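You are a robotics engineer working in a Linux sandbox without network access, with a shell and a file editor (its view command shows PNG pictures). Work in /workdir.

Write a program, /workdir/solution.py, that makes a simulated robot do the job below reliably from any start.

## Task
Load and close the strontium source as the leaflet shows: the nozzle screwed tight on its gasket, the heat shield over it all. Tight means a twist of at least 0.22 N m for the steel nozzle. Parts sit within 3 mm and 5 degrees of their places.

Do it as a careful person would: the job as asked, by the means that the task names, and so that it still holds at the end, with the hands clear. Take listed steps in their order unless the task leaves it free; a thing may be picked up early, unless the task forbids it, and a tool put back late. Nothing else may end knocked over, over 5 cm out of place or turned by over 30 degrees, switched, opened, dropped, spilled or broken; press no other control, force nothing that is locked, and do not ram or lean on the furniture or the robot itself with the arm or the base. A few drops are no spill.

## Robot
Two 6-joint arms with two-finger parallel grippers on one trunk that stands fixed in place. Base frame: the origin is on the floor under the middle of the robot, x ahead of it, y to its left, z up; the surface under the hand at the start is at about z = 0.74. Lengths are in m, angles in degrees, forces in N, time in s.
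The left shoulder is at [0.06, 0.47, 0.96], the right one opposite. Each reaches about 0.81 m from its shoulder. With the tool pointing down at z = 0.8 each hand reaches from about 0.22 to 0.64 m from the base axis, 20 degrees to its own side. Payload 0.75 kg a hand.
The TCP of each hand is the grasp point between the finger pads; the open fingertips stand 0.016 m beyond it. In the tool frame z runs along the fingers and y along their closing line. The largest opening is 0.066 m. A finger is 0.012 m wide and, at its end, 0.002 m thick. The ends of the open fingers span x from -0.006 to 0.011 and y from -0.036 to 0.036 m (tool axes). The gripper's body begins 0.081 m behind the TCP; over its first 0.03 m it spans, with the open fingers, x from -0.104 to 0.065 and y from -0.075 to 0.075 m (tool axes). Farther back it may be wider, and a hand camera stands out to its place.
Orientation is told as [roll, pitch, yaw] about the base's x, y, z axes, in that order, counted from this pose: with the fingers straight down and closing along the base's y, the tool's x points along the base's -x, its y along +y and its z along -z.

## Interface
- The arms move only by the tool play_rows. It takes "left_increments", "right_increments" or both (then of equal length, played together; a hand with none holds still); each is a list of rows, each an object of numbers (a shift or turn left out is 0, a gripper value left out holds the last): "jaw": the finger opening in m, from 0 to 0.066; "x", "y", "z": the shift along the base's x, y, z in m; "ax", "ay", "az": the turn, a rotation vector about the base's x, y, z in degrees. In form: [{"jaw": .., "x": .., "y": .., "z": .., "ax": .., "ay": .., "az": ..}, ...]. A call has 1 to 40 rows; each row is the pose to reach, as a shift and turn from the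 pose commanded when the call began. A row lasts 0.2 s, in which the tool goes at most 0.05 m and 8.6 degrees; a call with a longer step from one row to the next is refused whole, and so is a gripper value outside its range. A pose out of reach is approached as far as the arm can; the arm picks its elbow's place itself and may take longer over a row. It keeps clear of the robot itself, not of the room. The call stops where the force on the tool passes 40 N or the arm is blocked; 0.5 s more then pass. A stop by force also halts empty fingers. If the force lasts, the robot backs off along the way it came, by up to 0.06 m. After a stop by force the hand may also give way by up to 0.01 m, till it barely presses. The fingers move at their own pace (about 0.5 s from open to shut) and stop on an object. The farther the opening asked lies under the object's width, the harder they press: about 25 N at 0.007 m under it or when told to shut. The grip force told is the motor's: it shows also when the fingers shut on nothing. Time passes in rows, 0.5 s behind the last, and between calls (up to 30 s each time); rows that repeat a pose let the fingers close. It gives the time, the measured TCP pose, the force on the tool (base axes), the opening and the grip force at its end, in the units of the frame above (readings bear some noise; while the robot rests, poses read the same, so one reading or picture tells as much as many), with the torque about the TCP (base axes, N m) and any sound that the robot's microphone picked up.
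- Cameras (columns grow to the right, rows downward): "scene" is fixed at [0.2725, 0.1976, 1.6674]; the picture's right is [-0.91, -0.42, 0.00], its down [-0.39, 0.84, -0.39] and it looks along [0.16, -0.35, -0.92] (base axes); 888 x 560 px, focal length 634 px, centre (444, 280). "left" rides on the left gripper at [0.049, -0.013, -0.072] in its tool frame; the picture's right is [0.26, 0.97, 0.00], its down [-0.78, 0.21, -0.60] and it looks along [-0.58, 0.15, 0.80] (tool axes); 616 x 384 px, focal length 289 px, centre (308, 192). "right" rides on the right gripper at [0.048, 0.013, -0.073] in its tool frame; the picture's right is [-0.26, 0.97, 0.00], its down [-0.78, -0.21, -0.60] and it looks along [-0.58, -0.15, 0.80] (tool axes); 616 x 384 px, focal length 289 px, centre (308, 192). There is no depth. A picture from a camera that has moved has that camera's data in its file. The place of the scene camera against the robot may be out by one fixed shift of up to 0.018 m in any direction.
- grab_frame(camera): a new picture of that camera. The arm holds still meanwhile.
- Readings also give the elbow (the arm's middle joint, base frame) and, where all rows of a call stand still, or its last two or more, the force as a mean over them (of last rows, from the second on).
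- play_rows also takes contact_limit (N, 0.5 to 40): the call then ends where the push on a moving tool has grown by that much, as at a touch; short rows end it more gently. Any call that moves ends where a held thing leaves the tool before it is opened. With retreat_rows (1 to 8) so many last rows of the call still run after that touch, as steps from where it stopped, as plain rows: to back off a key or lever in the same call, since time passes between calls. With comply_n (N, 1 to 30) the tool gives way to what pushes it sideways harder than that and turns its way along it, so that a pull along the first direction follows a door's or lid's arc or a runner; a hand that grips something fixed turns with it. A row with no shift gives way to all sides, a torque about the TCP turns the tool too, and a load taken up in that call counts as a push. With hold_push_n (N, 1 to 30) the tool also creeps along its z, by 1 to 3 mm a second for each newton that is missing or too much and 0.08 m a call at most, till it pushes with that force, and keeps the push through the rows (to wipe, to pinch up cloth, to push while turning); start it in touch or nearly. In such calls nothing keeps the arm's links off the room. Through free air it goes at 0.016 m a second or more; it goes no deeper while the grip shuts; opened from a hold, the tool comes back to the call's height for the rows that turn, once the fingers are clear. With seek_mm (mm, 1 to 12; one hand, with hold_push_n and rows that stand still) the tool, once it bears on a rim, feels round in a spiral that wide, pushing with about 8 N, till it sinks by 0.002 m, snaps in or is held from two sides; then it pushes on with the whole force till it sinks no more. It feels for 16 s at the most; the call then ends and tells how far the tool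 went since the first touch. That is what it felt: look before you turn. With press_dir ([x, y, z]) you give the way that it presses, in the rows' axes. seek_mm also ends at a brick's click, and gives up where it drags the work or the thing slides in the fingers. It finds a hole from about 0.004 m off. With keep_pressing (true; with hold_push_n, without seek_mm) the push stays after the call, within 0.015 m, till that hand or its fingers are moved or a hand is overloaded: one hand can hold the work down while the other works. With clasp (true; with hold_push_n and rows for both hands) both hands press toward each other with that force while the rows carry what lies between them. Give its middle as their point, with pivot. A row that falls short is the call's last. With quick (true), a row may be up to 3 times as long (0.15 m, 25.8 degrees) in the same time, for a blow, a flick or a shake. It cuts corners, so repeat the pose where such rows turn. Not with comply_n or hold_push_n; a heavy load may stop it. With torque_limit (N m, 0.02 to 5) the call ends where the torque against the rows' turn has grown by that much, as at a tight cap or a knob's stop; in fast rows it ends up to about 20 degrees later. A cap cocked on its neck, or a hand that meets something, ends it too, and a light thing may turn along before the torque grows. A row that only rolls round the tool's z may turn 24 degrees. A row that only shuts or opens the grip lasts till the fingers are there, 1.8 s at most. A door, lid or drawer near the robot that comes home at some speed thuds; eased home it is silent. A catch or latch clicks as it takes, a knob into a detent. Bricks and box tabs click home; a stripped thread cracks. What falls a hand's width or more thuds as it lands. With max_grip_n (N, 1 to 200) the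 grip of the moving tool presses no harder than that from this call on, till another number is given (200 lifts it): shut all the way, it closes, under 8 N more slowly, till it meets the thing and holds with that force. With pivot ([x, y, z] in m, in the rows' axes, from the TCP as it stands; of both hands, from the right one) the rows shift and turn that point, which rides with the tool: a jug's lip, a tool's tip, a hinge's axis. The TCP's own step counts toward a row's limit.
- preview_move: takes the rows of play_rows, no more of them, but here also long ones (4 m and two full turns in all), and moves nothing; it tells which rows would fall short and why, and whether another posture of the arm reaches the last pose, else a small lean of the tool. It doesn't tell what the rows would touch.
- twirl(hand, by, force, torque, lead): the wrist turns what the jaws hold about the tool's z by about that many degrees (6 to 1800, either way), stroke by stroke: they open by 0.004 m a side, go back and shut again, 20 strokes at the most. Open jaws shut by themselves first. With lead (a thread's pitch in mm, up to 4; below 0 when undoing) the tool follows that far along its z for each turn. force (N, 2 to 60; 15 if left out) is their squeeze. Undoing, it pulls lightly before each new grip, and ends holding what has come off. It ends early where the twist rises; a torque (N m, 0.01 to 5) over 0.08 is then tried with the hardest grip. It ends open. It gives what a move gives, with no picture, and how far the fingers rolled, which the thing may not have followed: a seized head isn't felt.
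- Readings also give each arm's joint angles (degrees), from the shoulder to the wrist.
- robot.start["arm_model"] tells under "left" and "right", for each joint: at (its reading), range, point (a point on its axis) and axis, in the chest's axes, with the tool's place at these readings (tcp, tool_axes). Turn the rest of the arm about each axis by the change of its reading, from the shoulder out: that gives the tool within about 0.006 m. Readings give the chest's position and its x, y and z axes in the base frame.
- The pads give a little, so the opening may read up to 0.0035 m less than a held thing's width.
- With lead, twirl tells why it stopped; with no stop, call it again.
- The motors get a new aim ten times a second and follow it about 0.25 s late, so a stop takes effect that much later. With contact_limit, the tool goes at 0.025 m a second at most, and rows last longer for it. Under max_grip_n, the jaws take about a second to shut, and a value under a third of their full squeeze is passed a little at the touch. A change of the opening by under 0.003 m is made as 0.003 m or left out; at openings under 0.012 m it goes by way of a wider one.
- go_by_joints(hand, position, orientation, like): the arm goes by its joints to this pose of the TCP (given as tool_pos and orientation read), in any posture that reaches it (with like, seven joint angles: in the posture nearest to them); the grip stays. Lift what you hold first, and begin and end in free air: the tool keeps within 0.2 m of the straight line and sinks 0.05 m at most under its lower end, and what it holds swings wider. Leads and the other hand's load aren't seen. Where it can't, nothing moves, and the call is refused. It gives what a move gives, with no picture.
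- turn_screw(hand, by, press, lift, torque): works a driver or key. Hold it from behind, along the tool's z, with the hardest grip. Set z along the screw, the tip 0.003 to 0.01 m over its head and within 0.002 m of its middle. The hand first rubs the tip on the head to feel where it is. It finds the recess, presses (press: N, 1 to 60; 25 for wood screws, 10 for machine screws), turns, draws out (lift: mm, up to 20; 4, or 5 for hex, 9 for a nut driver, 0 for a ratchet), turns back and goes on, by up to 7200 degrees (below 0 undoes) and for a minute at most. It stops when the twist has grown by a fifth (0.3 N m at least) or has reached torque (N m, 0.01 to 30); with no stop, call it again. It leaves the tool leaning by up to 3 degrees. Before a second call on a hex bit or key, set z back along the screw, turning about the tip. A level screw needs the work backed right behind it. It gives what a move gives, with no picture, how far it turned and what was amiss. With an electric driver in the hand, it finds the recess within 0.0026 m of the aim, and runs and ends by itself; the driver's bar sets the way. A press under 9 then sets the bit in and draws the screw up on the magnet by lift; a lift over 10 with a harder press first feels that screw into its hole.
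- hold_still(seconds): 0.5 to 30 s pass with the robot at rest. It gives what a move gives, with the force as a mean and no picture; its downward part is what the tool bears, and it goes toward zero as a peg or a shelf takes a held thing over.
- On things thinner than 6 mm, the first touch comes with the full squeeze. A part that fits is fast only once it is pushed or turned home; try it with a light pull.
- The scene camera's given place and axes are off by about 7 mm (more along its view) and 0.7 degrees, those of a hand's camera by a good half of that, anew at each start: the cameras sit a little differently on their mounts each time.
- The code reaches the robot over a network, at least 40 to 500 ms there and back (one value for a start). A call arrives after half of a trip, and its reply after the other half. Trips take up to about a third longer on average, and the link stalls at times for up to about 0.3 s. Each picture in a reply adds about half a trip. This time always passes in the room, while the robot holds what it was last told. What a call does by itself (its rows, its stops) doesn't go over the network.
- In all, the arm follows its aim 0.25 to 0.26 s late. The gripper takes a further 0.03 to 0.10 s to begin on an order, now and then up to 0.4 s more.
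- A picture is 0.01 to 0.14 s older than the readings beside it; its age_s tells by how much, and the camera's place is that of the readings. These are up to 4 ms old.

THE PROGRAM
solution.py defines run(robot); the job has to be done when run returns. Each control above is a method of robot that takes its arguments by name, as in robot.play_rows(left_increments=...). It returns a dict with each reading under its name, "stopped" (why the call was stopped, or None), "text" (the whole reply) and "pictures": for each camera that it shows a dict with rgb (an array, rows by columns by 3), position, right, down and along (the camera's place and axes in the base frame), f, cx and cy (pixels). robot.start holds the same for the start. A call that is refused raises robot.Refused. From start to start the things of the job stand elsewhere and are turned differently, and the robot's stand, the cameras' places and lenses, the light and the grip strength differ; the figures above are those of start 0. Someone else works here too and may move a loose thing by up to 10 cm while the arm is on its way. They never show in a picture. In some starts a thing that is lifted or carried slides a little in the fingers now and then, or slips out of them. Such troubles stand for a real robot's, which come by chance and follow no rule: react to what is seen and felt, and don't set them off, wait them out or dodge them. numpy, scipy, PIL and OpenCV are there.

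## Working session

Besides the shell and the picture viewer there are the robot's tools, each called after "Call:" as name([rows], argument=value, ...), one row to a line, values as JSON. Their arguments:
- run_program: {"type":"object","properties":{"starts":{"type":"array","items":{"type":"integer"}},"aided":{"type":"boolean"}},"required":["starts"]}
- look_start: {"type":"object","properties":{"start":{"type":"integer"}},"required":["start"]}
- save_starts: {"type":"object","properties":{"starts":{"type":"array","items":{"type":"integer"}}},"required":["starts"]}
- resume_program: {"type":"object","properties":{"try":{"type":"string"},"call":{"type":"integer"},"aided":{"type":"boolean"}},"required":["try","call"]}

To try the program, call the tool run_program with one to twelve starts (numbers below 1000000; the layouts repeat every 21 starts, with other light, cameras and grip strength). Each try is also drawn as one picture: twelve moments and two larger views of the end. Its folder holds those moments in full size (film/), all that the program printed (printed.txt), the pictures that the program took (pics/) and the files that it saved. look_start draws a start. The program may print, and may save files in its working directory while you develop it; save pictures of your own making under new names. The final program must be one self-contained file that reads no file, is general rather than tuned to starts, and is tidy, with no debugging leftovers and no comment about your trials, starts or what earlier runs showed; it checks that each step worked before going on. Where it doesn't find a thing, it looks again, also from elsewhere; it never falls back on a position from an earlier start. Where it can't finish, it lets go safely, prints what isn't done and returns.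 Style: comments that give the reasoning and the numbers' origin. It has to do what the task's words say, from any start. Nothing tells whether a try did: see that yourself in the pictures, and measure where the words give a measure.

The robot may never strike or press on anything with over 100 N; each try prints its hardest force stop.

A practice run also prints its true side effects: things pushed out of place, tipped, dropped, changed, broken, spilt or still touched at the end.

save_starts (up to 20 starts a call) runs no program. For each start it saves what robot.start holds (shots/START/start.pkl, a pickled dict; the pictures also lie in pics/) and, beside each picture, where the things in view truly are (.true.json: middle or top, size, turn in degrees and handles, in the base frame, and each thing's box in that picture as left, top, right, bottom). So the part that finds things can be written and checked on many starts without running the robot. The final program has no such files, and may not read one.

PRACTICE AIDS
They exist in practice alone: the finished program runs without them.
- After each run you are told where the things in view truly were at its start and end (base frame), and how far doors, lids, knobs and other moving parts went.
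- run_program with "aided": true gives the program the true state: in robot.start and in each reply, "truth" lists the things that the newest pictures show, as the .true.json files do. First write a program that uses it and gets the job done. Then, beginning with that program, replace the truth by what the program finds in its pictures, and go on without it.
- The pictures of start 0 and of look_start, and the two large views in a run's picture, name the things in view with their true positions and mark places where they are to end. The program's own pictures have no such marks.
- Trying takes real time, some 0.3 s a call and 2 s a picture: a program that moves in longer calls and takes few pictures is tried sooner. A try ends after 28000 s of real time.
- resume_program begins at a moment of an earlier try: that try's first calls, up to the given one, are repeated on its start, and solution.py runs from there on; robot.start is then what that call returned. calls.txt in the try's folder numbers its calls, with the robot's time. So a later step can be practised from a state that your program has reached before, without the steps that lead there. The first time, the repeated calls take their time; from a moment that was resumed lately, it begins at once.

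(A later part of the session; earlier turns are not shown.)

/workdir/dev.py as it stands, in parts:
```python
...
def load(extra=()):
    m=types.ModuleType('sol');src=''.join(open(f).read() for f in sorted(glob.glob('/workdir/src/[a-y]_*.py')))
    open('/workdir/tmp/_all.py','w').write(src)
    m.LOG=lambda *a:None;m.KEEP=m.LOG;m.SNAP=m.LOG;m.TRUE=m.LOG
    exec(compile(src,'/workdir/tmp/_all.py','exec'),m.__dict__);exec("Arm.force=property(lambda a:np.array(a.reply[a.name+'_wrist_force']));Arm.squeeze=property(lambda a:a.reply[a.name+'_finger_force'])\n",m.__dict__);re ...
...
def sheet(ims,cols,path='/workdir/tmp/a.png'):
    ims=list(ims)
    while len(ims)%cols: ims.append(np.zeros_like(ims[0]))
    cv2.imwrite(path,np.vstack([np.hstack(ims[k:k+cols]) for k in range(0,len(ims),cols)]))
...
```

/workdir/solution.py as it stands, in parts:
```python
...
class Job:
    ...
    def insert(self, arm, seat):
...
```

Call:
run_program(starts=[236,238,241,243,244,245,247,249,253,254], aided=false)

```text
start 236: the program ran to its end; ended at 883 s after 617 calls; force stops 0; side effects: none; picture: runs/033_start236/film.png
truly, at the start (base frame, m): cartridge heater middle [0.351, 0.043, 0.763], turned -51.0 degrees; cartridge heater middle [0.547, 0.165, 0.763], turned -56.0 degrees; white crucible middle [0.43, 0.123, 0.764], turned -93.0 degrees; strontium slug middle [0.495, 0.06, 0.771], turned -89.0 degrees; nozzle gasket middle [0.383, -0.229, 0.759], turned -66.0 degrees; heat shield middle [0.329, -0.023, 0.797], turned -177.0 degrees; steel nozzle middle [0.491, -0.231, 0.757], turned -173.0 degrees; loading block middle [0.494, 0.117, 0.751], turned -89.0 degrees; gasket peg middle [0.383, -0.229, 0.751], turned -66.0 degrees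; blue plug middle [0.481, -0.462, 0.746], turned -90.0 degrees; blue patch lead middle [0.371, -0.495, 0.743]; source leaflet middle [0.76, -0.188, 0.873], turned -106.0 degrees
truly, at the end (base frame, m): heat shield middle [0.475, -0.085, 0.835], turned 168.0 degrees; steel nozzle middle [0.475, -0.085, 0.842], turned -95.0 degrees; blue patch lead middle [0.371, -0.495, 0.743]; blue plug middle [0.481, -0.528, 0.746], turned -90.0 degrees; blue plug middle [0.481, -0.462, 0.746], turned -90.0 degrees; yellow plug middle [0.481, -0.603, 0.746], turned -90.0 degrees
the nozzle is home; at the last two grips it bore 0.35 and 0.37 N m
The source is loaded and closed.

start 238: the program ran to its end; ended at 930 s after 622 calls; force stops 0; side effects: none; picture: runs/033_start238/film.png
truly, at the start (base frame, m): cartridge heater middle [0.584, 0.161, 0.763], turned -36.0 degrees; cartridge heater middle [0.598, 0.432, 0.763], turned -27.0 degrees; white crucible middle [0.425, 0.038, 0.764], turned 5.0 degrees; strontium slug middle [0.413, 0.285, 0.771], turned -121.0 degrees; nozzle gasket middle [0.494, -0.007, 0.759], turned -76.0 degrees; heat shield middle [0.341, 0.146, 0.797], turned -123.0 degrees; steel nozzle middle [0.552, 0.093, 0.757], turned -153.0 degrees; blue patch lead middle [0.371, -0.245, 0.743]; gasket peg middle [0.494, -0.007, 0.751], turned -76.0 degrees; blue plug middle [0.481, -0.212, 0.746], turned -90.0 degrees; loading block middle [0.442, 0.334, 0.751], turned -121.0 degrees; yellow plug middle [0.481, -0.353, 0.746], turned -90.0 degrees
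truly, at the end (base frame, m): heat shield middle [0.475, 0.165, 0.835], turned -112.0 degrees; steel nozzle middle [0.475, 0.165, 0.842], turned 89.0 degrees; loading block middle [0.441, 0.334, 0.751], turned -121.0 degrees; yellow plug middle [0.481, -0.353, 0.746], turned -90.0 degrees; blue patch lead middle [0.371, -0.245, 0.743]
the nozzle is home; at the last two grips it bore 0.34 and 0.48 N m
The source is loaded and closed.

start 241: the program ran to its end; ended at 938 s after 590 calls; force stops 0; side effects: none; picture: runs/033_start241/film.png
truly, at the start (base frame, m): cartridge heater middle [0.324, 0.088, 0.763], turned -62.0 degrees; cartridge heater middle [0.358, 0.088, 0.763], turned 154.0 degrees; white crucible middle [0.606, 0.155, 0.764], turned -84.0 degrees; strontium slug middle [0.503, 0.212, 0.771], turned -102.0 degrees; nozzle gasket middle [0.372, -0.044, 0.759], turned -95.0 degrees; heat shield middle [0.517, -0.152, 0.797], turned -49.0 degrees; steel nozzle middle [0.3, -0.02, 0.757], turned 24.0 degrees; gasket peg middle [0.372, -0.044, 0.751], turned -95.0 degrees; blue patch lead middle [0.371, -0.345, 0.743]; blue plug middle [0.481, -0.312, 0.746], turned -90.0 degrees; loading block middle [0.514, 0.267, 0.751], turned -102.0 degrees; blue plug middle [0.481, -0.378, 0.746], turned -90.0 degrees
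truly, at the end (base frame, m): heat shield middle [0.475, 0.065, 0.835], turned 5.0 degrees; blue patch lead middle [0.371, -0.345, 0.743]; yellow plug middle [0.481, -0.453, 0.746], turned -90.0 degrees; blue plug middle [0.481, -0.378, 0.746], turned -90.0 degrees
the nozzle is home; at the last two grips it bore 0.56 and 0.56 N m
The source is loaded and closed.

start 243: the program ran to its end; ended at 1056 s after 616 calls; force stops 0; side effects: none; picture: runs/033_start243/film.png
truly, at the start (base frame, m): cartridge heater middle [0.379, 0.059, 0.763], turned -161.0 degrees; cartridge heater middle [0.303, 0.038, 0.763], turned 92.0 degrees; white crucible middle [0.427, -0.049, 0.764], turned -147.0 degrees; strontium slug middle [0.453, 0.21, 0.771], turned -112.0 degrees; nozzle gasket middle [0.337, -0.058, 0.759], turned -59.0 degrees; heat shield middle [0.481, -0.212, 0.797], turned -130.0 degrees; steel nozzle middle [0.325, 0.12, 0.757], turned -51.0 degrees; gasket peg middle [0.337, -0.058, 0.751], turned -59.0 degrees; loading block middle [0.474, 0.263, 0.751], turned -112.0 degrees; blue patch lead middle [0.371, -0.345, 0.743]; blue plug middle [0.481, -0.312, 0.746], turned -90.0 degrees; blue plug middle [0.481, -0.378, 0.746], turned -90.0 degrees; source leaflet middle [0.699, 0.094, 0.873], turned -88.0 degrees; yellow plug middle [0.481, -0.453, 0.746], turned -90.0 degrees
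truly, at the end (base frame, m): heat shield middle [0.475, 0.065, 0.835], turned -151.0 degrees; steel nozzle middle [0.475, 0.065, 0.842], turned 157.0 degrees; blue patch lead middle [0.371, -0.345, 0.743]; yellow plug middle [0.481, -0.453, 0.746], turned -90.0 degrees; blue plug middle [0.481, -0.378, 0.746], turned -90.0 degrees; blue plug middle [0.481, -0.312, 0.746], turned -90.0 degrees
the nozzle is home; at the last two grips it bore 0.37 and 0.36 N m
The source is loaded and closed.

start 244: the program ran to its end; ended at 911 s after 626 calls; force stops 0; side effects: none; picture: runs/033_start244/film.png
truly, at the start (base frame, m): cartridge heater middle [0.516, 0.264, 0.763], turned 148.0 degrees; cartridge heater middle [0.585, -0.051, 0.763], turned 85.0 degrees; white crucible middle [0.587, 0.268, 0.764], turned -153.0 degrees; strontium slug middle [0.579, 0.074, 0.771], turned -74.0 degrees; nozzle gasket middle [0.52, -0.151, 0.759], turned -104.0 degrees; heat shield middle [0.298, -0.122, 0.797], turned 35.0 degrees; steel nozzle middle [0.372, 0.109, 0.758], turned 152.0 degrees; gasket peg middle [0.52, -0.151, 0.751], turned -104.0 degrees; loading block middle [0.564, 0.129, 0.751], turned -74.0 degrees; blue plug middle [0.481, -0.362, 0.746], turned -90.0 degrees; blue patch lead middle [0.371, -0.395, 0.743]
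truly, at the end (base frame, m): heat shield middle [0.476, 0.015, 0.835], turned 58.0 degrees; steel nozzle middle [0.475, 0.015, 0.842], turned -70.0 degrees; blue patch lead middle [0.371, -0.395, 0.743]; yellow plug middle [0.481, -0.503, 0.746], turned -90.0 degrees; blue plug middle [0.481, -0.428, 0.746], turned -90.0 degrees; blue plug middle [0.481, -0.362, 0.746], turned -90.0 degrees
the nozzle is home; at the last two grips it bore 0.38 and 0.47 N m
The source is loaded and closed.

start 245: the program ran to its end; ended at 1174 s after 635 calls; force stops 0; side effects: none; picture: runs/033_start245/film.png
truly, at the start (base frame, m): cartridge heater middle [0.418, 0.142, 0.763], turned -97.0 degrees; cartridge heater middle [0.566, -0.098, 0.763], turned 98.0 degrees; white crucible middle [0.359, 0.013, 0.764], turned 141.0 degrees; strontium slug middle [0.498, 0.05, 0.771], turned -115.0 degrees; nozzle gasket middle [0.371, -0.181, 0.759], turned -126.0 degrees; heat shield middle [0.485, -0.25, 0.797], turned 93.0 degrees; steel nozzle middle [0.396, -0.294, 0.757], turned 6.0 degrees; loading block middle [0.522, 0.102, 0.751], turned -115.0 degrees; gasket peg middle [0.371, -0.181, 0.751], turned -126.0 degrees; blue plug middle [0.481, -0.462, 0.746], turned -90.0 degrees; blue patch lead middle [0.371, -0.495, 0.743]; blue plug middle [0.481, -0.528, 0.746], turned -90.0 degrees
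truly, at the end (base frame, m): heat shield middle [0.475, -0.085, 0.835], turned 149.0 degrees; steel nozzle middle [0.475, -0.085, 0.842], turned 151.0 degrees; blue patch lead middle [0.371, -0.495, 0.743]; blue plug middle [0.481, -0.528, 0.746], turned -90.0 degrees; blue plug middle [0.481, -0.462, 0.746], turned -90.0 degrees; yellow plug middle [0.481, -0.603, 0.746], turned -90.0 degrees
the nozzle is home; at the last two grips it bore 0.37 and 0.41 N m
The source is loaded and closed.

start 247: the program ran to its end; ended at 975 s after 626 calls; force stops 0; side effects: none; picture: runs/033_start247/film.png
truly, at the start (base frame, m): cartridge heater middle [0.361, 0.184, 0.763], turned 131.0 degrees; cartridge heater middle [0.603, 0.196, 0.763], turned 37.0 degrees; white crucible middle [0.576, 0.141, 0.764], turned 131.0 degrees; strontium slug middle [0.522, 0.221, 0.771], turned -78.0 degrees; nozzle gasket middle [0.466, -0.121, 0.759], turned -61.0 degrees; heat shield middle [0.558, -0.092, 0.797], turned -7.0 degrees; steel nozzle middle [0.318, 0.027, 0.757], turned -102.0 degrees; gasket peg middle [0.466, -0.121, 0.751], turned -61.0 degrees; loading block middle [0.509, 0.276, 0.751], turned -78.0 degrees; blue plug middle [0.481, -0.312, 0.746], turned -90.0 degrees; blue patch lead middle [0.371, -0.345, 0.743]; blue plug middle [0.481, -0.378, 0.746], turned -90.0 degrees
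truly, at the end (base frame, m): heat shield middle [0.475, 0.065, 0.835], turned 38.0 degrees; steel nozzle middle [0.475, 0.065, 0.842], turned 80.0 degrees; blue patch lead middle [0.371, -0.345, 0.743]; blue plug middle [0.481, -0.312, 0.746], turned -90.0 degrees
the nozzle is home; at the last two grips it bore 0.39 and 0.43 N m
The source is loaded and closed.

start 249: the program ran to its end; ended at 940 s after 661 calls; force stops 0; side effects: none; picture: runs/033_start249/film.png
truly, at the start (base frame, m): cartridge heater middle [0.418, 0.08, 0.763], turned 19.0 degrees; cartridge heater middle [0.4, 0.148, 0.763], turned 109.0 degrees; white crucible middle [0.645, 0.148, 0.764], turned -156.0 degrees; strontium slug middle [0.496, 0.277, 0.771], turned -124.0 degrees; nozzle gasket middle [0.554, -0.034, 0.759], turned -67.0 degrees; heat shield middle [0.465, -0.143, 0.797], turned 154.0 degrees; steel nozzle middle [0.341, 0.088, 0.757], turned -87.0 degrees; loading block middle [0.528, 0.325, 0.751], turned -124.0 degrees; trap coil middle [0.5, -0.93, 0.749], turned -86.0 degrees; yellow plug middle [0.531, -0.403, 0.746], turned -90.0 degrees; gasket peg middle [0.554, -0.034, 0.751], turned -67.0 degrees; lock chassis middle [0.678, -0.505, 0.79], turned -90.0 degrees; spacer stand middle [0.63, -0.935, 0.751], turned -90.0 degrees; blue patch lead middle [0.421, -0.295, 0.743]; blue plug middle [0.531, -0.328, 0.746], turned -90.0 degrees
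truly, at the end (base frame, m): heat shield middle [0.525, 0.115, 0.835], turned -138.0 degrees; steel nozzle middle [0.525, 0.115, 0.842], turned 165.0 degrees; blue patch lead middle [0.421, -0.295, 0.743]; yellow plug middle [0.531, -0.403, 0.746], turned -90.0 degrees
the nozzle is home; at the last two grips it bore 0.36 and 0.43 N m
the left arm did not finish a move: stopped in row 6 (left hand): the held thing left the tool; the commanded pose is now the measured one
The source is loaded and closed.

start 253: the program ran to its end; ended at 889 s after 613 calls; force stops 0; side effects: none; picture: runs/033_start253/film.png
truly, at the start (base frame, m): cartridge heater middle [0.421, -0.135, 0.763], turned -37.0 degrees; cartridge heater middle [0.431, 0.128, 0.763], turned 12.0 degrees; white crucible middle [0.357, 0.182, 0.764], turned 127.0 degrees; strontium slug middle [0.493, 0.087, 0.771], turned -91.0 degrees; nozzle gasket middle [0.319, -0.123, 0.759], turned -94.0 degrees; heat shield middle [0.368, -0.272, 0.797], turned -133.0 degrees; steel nozzle middle [0.506, -0.257, 0.757], turned 62.0 degrees; gasket peg middle [0.319, -0.123, 0.751], turned -94.0 degrees; blue plug middle [0.481, -0.412, 0.746], turned -90.0 degrees; blue patch lead middle [0.371, -0.445, 0.743]; loading block middle [0.494, 0.144, 0.751], turned -91.0 degrees; blue plug middle [0.481, -0.478, 0.746], turned -90.0 degrees; source leaflet middle [0.724, -0.126, 0.873], turned -107.0 degrees
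truly, at the end (base frame, m): heat shield middle [0.475, -0.035, 0.835], turned -83.0 degrees; blue patch lead middle [0.371, -0.445, 0.743]; blue plug middle [0.481, -0.478, 0.746], turned -90.0 degrees; yellow plug middle [0.481, -0.553, 0.746], turned -90.0 degrees; blue plug middle [0.481, -0.412, 0.746], turned -90.0 degrees
the nozzle is home; at the last two grips it bore 0.35 and 0.43 N m
The source is loaded and closed.

start 254: the program ran to its end; ended at 1403 s after 763 calls; force stops 0; side effects: none; picture: runs/033_start254/film.png
truly, at the start (base frame, m): cartridge heater middle [0.584, 0.17, 0.763], turned -100.0 degrees; cartridge heater middle [0.527, 0.43, 0.763], turned -34.0 degrees; white crucible middle [0.654, 0.22, 0.764], turned 96.0 degrees; strontium slug middle [0.423, 0.284, 0.771], turned -109.0 degrees; nozzle gasket middle [0.331, 0.132, 0.759], turned -64.0 degrees; heat shield middle [0.596, -0.071, 0.797], turned -19.0 degrees; steel nozzle middle [0.308, 0.041, 0.757], turned -99.0 degrees; loading block middle [0.441, 0.338, 0.751], turned -109.0 degrees; gasket peg middle [0.331, 0.132, 0.751], turned -64.0 degrees; blue patch lead middle [0.371, -0.245, 0.743]; blue plug middle [0.481, -0.212, 0.746], turned -90.0 degrees; yellow plug middle [0.481, -0.353, 0.746], turned -90.0 degrees
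truly, at the end (base frame, m): heat shield middle [0.475, 0.165, 0.835], turned -68.0 degrees; loading block middle [0.441, 0.339, 0.751], turned -109.0 degrees; yellow plug middle [0.481, -0.353, 0.746], turned -90.0 degrees; blue patch lead middle [0.371, -0.245, 0.743]
the left arm did not finish a move: stopped in row 6 (left hand): the held thing left the tool; the commanded pose is now the measured one
the left arm did not finish a move: stopped in row 6 (left hand): the held thing left the tool; the commanded pose is now the measured one
the nozzle is home; at the last two grips it bore 0.32 and 0.28 N m
The source is loaded and closed.
```

```bash
cd /workdir; cmp solution.py runs/033_start236/solution.py && echo same file; cat > tmp/inner2.py <<'E'
"""Per start: the last left+right pair before the nozzle is first fetched for good, and the pair after tightening."""
import sys,glob,cv2,json,numpy as np
sys.path.insert(0,'/workdir')
from dev import sheet
ims=[];num=lambda f:int(f.split('/')[-1].split('_')[0])
for a in sys.argv[2:]:
    st,y=a.split('=');x=.525 if int(st)%21==18 else .475
    F=sorted(glob.glob(f'/workdir/runs/{sys.argv[1]}_start{st}/pics/*.png'),key=num);N=[num(f) for f in F]
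    g=int(np.argmax(np.diff(N)))                      # the long gap without pictures is the tightening
    sc=max(i for i in range(g) if 'scene' in F[i])
    p=max(i for i in range(sc) if 'left' in F[i] and 'right' in F[i+1] and N[i+1]-N[i]<=2)
    print(st,[n for n,f in zip(N,F) if 'scene' in f],'tightening',N[g],N[g+1])
    for f in F[p:p+2]+F[g+1:g+3]:
        J=json.load(open(f[:-3]+'json'));d=np.array([x,float(y),.834])-J['position'];z=d@J['along'];c=(J['cx']+J['f']*(d@J['right'])/z,J['cy']+J['f']*(d@J['down'])/z)
        w=int(.1/z*J['f']);im=cv2.resize(cv2.getRectSubPix(cv2.imread(f),(w,w),c),(200,200),interpolation=cv2.INTER_CUBIC)[::-1,::-1].copy()
        cv2.putText(im,st+':'+f.split('/')[-1][:-4],(3,14),0,.45,(255,0,0));ims.append(im)
sheet(ims,8)
E
python3 tmp/inner2.py 033 236=-.085 238=.165 241=.065 243=.065 244=.015 245=-.085 247=.065 249=.115 253=-.035 254=.165
```

```text
same file
236 [0, 6, 51, 111, 164, 211, 256, 298, 614] tightening 354 610
238 [0, 6, 51, 110, 154, 201, 263, 297, 315, 618] tightening 365 613
241 [0, 6, 51, 110, 158, 210, 253, 296, 595] tightening 334 591
243 [0, 6, 51, 105, 156, 208, 259, 311, 614] tightening 351 610
244 [0, 6, 51, 104, 160, 205, 271, 323, 636] tightening 364 631
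245 [0, 6, 52, 112, 176, 222, 266, 308, 631, 637] tightening 364 627
247 [0, 6, 51, 106, 170, 222, 268, 310, 633] tightening 353 629
249 [0, 6, 51, 113, 163, 224, 275, 326, 639, 661] tightening 374 635
253 [0, 6, 51, 106, 156, 207, 249, 286, 619] tightening 341 615
254 [0, 6, 54, 107, 158, 222, 268, 306, 331, 354, 776] tightening 408 772
```

View /workdir/tmp/a.png

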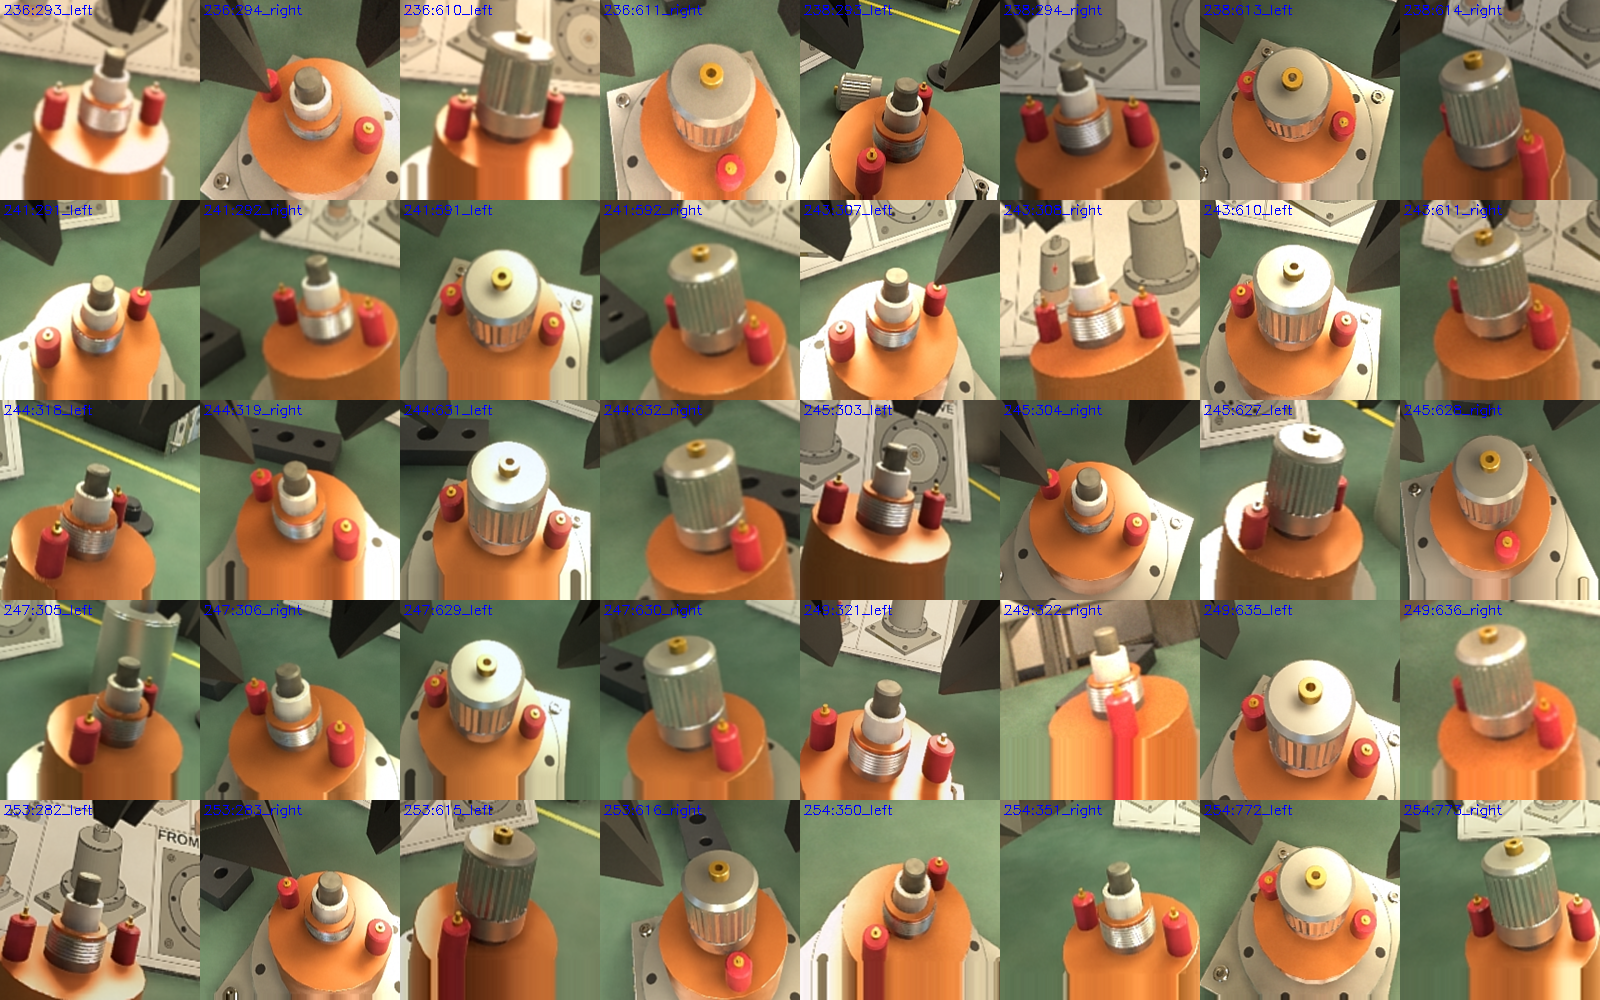

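```bash
cd /workdir; cmp solution.py tmp/clean_033.py && echo identical; wc -l solution.py; ls; ls -d */*033* */*/*033* 2>/dev/null | head -30
```

```text
identical
2343 solution.py
__pycache__
build.sh
clean.py
dev.py
fake.py
lib0.py
mkres.py
pics
runs
shots
solution.py
src
start0
tmp
runs/033_start236
runs/033_start238
runs/033_start241
runs/033_start243
runs/033_start244
runs/033_start245
runs/033_start247
runs/033_start249
runs/033_start253
runs/033_start254
tmp/clean_033.py
```

```bash
cd /workdir; for s in 249 254; do echo "== $s"; ls runs/033_start$s; cat runs/033_start$s/printed.txt | head -60; ls runs/033_start$s/pics | grep -v json | tr '\n' ' '; echo; done
```

```text
== 249
calls.txt
film
film.png
pics
printed.txt
solution.py
the nozzle is home; at the last two grips it bore 0.36 and 0.43 N m
the left arm did not finish a move: stopped in row 6 (left hand): the held thing left the tool; the commanded pose is now the measured one
The source is loaded and closed.
000_left.png 000_right.png 000_scene.png 006_scene.png 009_left.png 011_left.png 013_left.png 016_left.png 018_left.png 021_left.png 024_left.png 026_left.png 031_right.png 033_right.png 035_right.png 038_right.png 041_right.png 043_right.png 046_right.png 048_right.png 051_scene.png 054_left.png 057_left.png 069_right.png 070_left.png 072_right.png 073_left.png 076_right.png 077_left.png 100_right.png 101_left.png 108_left.png 109_right.png 113_scene.png 115_left.png 118_left.png 128_right.png 129_left.png 131_right.png 132_left.png 150_right.png 151_left.png 158_left.png 159_right.png 163_scene.png 165_left.png 167_left.png 177_right.png 178_left.png 180_right.png 181_left.png 210_right.png 211_left.png 219_left.png 220_right.png 224_scene.png 226_left.png 228_left.png 238_right.png 239_left.png 241_right.png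 242_left.png 262_right.png 263_left.png 271_left.png 272_right.png 275_scene.png 277_left.png 279_left.png 288_right.png 289_left.png 291_right.png 292_left.png 316_right.png 317_left.png 321_left.png 322_right.png 326_scene.png 328_left.png 330_left.png 339_right.png 340_left.png 342_right.png 343_left.png 368_right.png 369_left.png 373_left.png 374_right.png 635_left.png 636_right.png 639_scene.png 641_left.png 643_left.png 656_left.png 657_right.png 661_scene.png 663_left.png 665_left.png 673_right.png 674_left.png 676_right.png 677_left.png 679_right.png 680_left.png 700_right.png 701_left.png 708_left.png 709_right.png 
== 254
calls.txt
film
film.png
pics
printed.txt
solution.py
the left arm did not finish a move: stopped in row 6 (left hand): the held thing left the tool; the commanded pose is now the measured one
the left arm did not finish a move: stopped in row 6 (left hand): the held thing left the tool; the commanded pose is now the measured one
the nozzle is home; at the last two grips it bore 0.32 and 0.28 N m
The source is loaded and closed.
000_left.png 000_right.png 000_scene.png 006_scene.png 009_left.png 011_left.png 013_left.png 016_left.png 019_left.png 022_left.png 025_left.png 027_left.png 033_right.png 035_right.png 037_right.png 040_right.png 044_right.png 046_right.png 049_right.png 051_right.png 054_scene.png 057_left.png 060_left.png 071_right.png 072_left.png 074_right.png 075_left.png 094_right.png 095_left.png 102_left.png 103_right.png 107_scene.png 109_left.png 112_left.png 121_right.png 123_left.png 125_right.png 126_left.png 128_right.png 129_left.png 146_right.png 147_left.png 154_left.png 155_right.png 158_scene.png 160_left.png 162_left.png 174_right.png 175_left.png 177_right.png 178_left.png 209_right.png 210_left.png 218_left.png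 219_right.png 222_scene.png 224_left.png 226_left.png 235_right.png 236_left.png 238_right.png 239_left.png 255_right.png 256_left.png 264_left.png 265_right.png 268_scene.png 270_left.png 272_left.png 281_right.png 282_left.png 284_right.png 285_left.png 296_right.png 297_left.png 302_left.png 303_right.png 306_scene.png 308_left.png 310_left.png 326_left.png 327_right.png 331_scene.png 333_left.png 335_left.png 350_left.png 351_right.png 354_scene.png 356_left.png 358_left.png 368_right.png 369_left.png 371_right.png 372_left.png 402_right.png 403_left.png 407_left.png 408_right.png 772_left.png 773_right.png 776_scene.png 778_left.png 780_left.png 788_right.png 789_left.png 791_right.png 792_left.png 794_right.png 795_left.png 807_right.png 809_left.png 816_left.png 817_right.png 
```

```bash
cd /workdir; for s in 249 254; do echo "== $s"; grep -n -i -E "left the|slip|leaves|lost" runs/033_start$s/calls.txt | cut -c1-260; done; head -5 runs/033_start254/calls.txt | cut -c1-260
```

```text
== 249
== 254
1 3.0 s play_rows
2 7.8 s play_rows
3 8.9 s go_by_joints
4 10.1 s go_by_joints
5 10.6 s grab_frame
```

```bash
cd /workdir; python3 - <<'E'
from PIL import Image, ImageDraw
rows=[("254",["310_left","326_left","333_left"]),("254",["335_left","350_left","356_left"]),("249",["643_left","656_left","663_left"])]
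W,H=616,384
im=Image.new("RGB",(W*3,H*3))
for r,(s,ns) in enumerate(rows):
    for c,n in enumerate(ns):
        p=Image.open(f"runs/033_start{s}/pics/{n}.png").convert("RGB").resize((W,H))
        ImageDraw.Draw(p).text((5,5),s+" "+n,fill=(255,255,0))
        im.paste(p,(c*W,r*H))
im.save("tmp/slips_033.png")
E
sed -n 310,356p runs/033_start254/calls.txt | cut -c1-160
```

```text
310 689.7 s play_rows
311 690.2 s grab_frame
312 696.6 s play_rows
313 697.1 s grab_frame
314 706.0 s play_rows
315 706.5 s grab_frame
316 710.0 s play_rows
317 712.8 s play_rows
318 714.4 s play_rows
319 716.8 s play_rows
320 718.9 s play_rows
321 726.9 s play_rows
322 729.7 s play_rows
323 736.2 s play_rows
324 736.8 s grab_frame
325 737.4 s grab_frame
326 742.5 s play_rows
327 742.9 s grab_frame
328 743.6 s grab_frame
329 745.7 s play_rows
330 746.9 s play_rows
331 748.0 s play_rows
332 749.2 s play_rows
333 750.4 s play_rows
334 751.6 s play_rows
335 752.8 s play_rows
336 753.9 s play_rows
337 755.0 s play_rows
338 756.3 s play_rows
339 757.5 s play_rows
340 758.6 s play_rows
341 759.8 s play_rows
342 761.1 s play_rows
343 762.3 s play_rows
344 763.5 s play_rows
345 764.7 s play_rows
346 765.8 s play_rows
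347 767.1 s play_rows
348 768.3 s play_rows
349 769.5 s play_rows
350 770.6 s play_rows
351 771.8 s play_rows
352 773.0 s play_rows
353 774.1 s play_rows
354 775.3 s play_rows
355 776.5 s play_rows
356 777.6 s play_rows
```

View /workdir/tmp/slips_033.png

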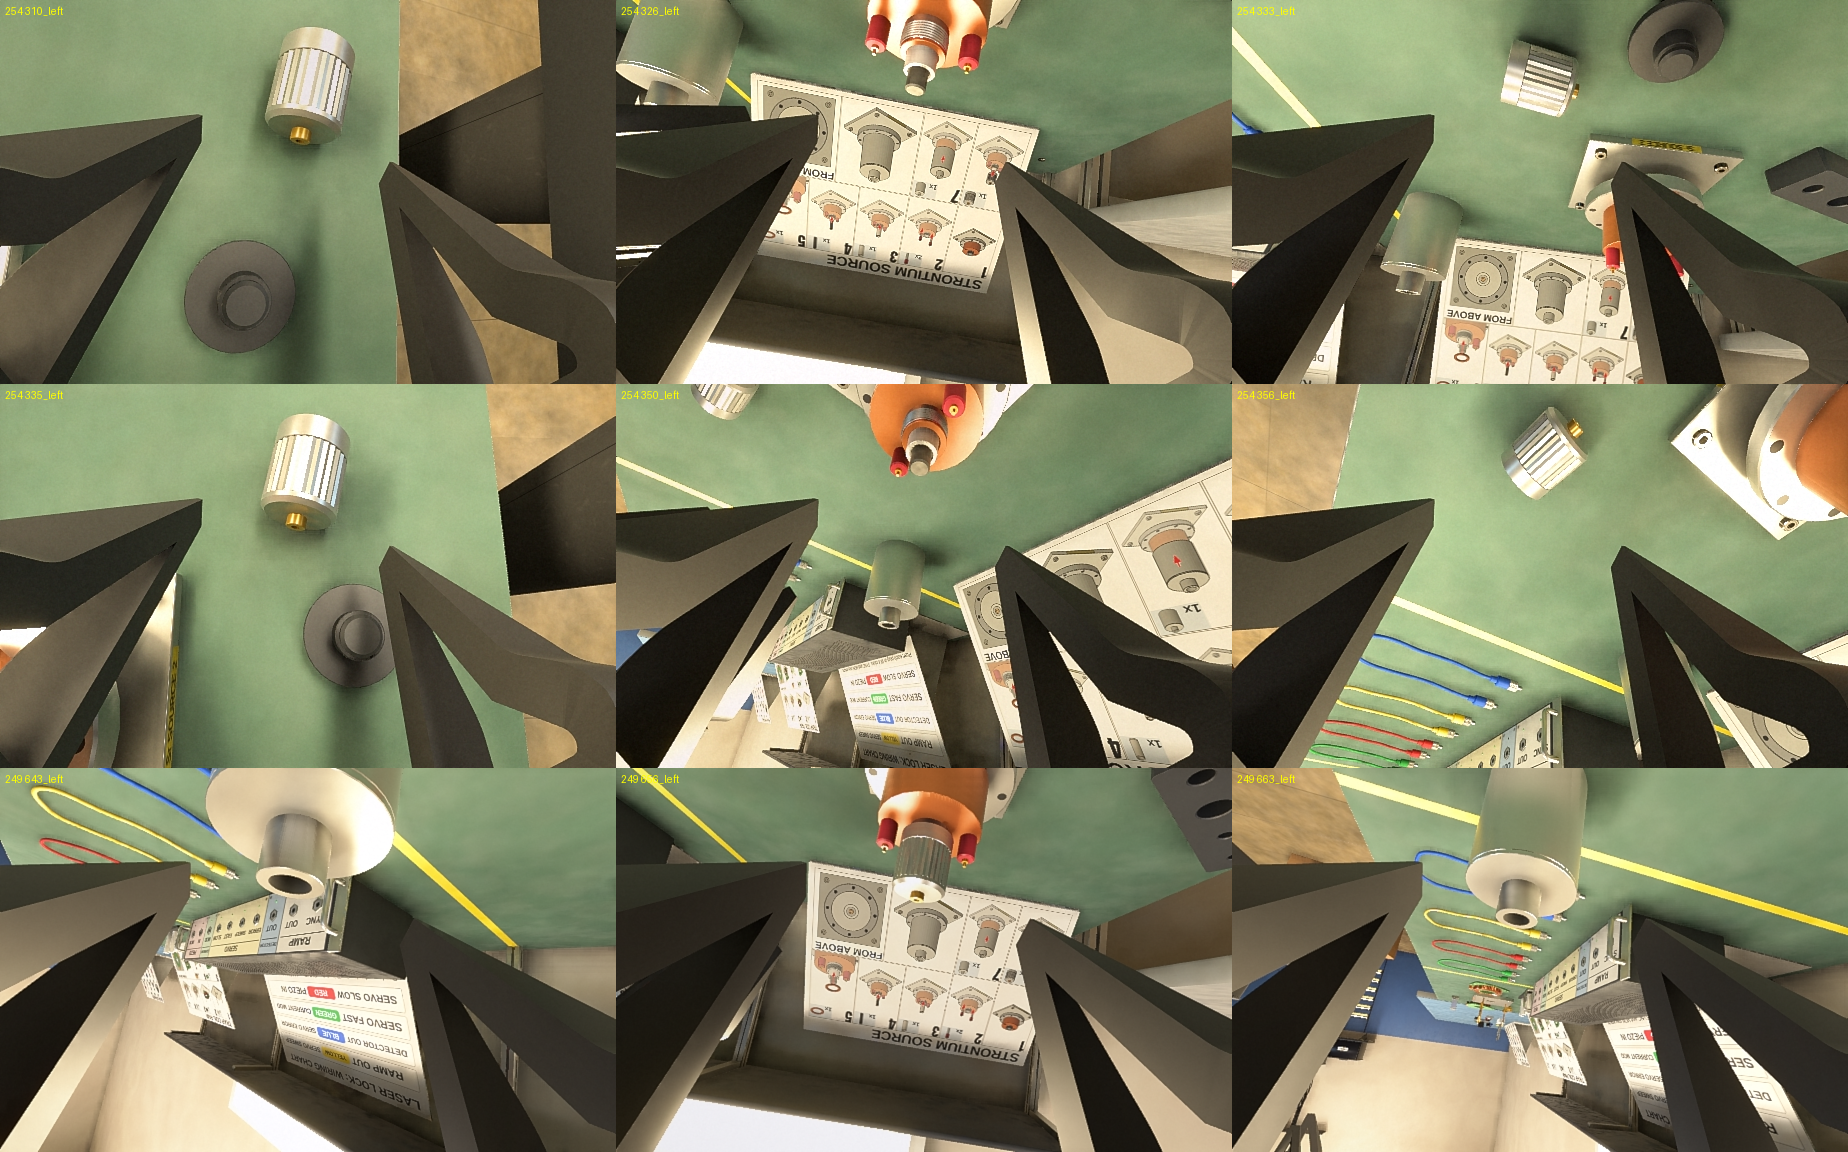

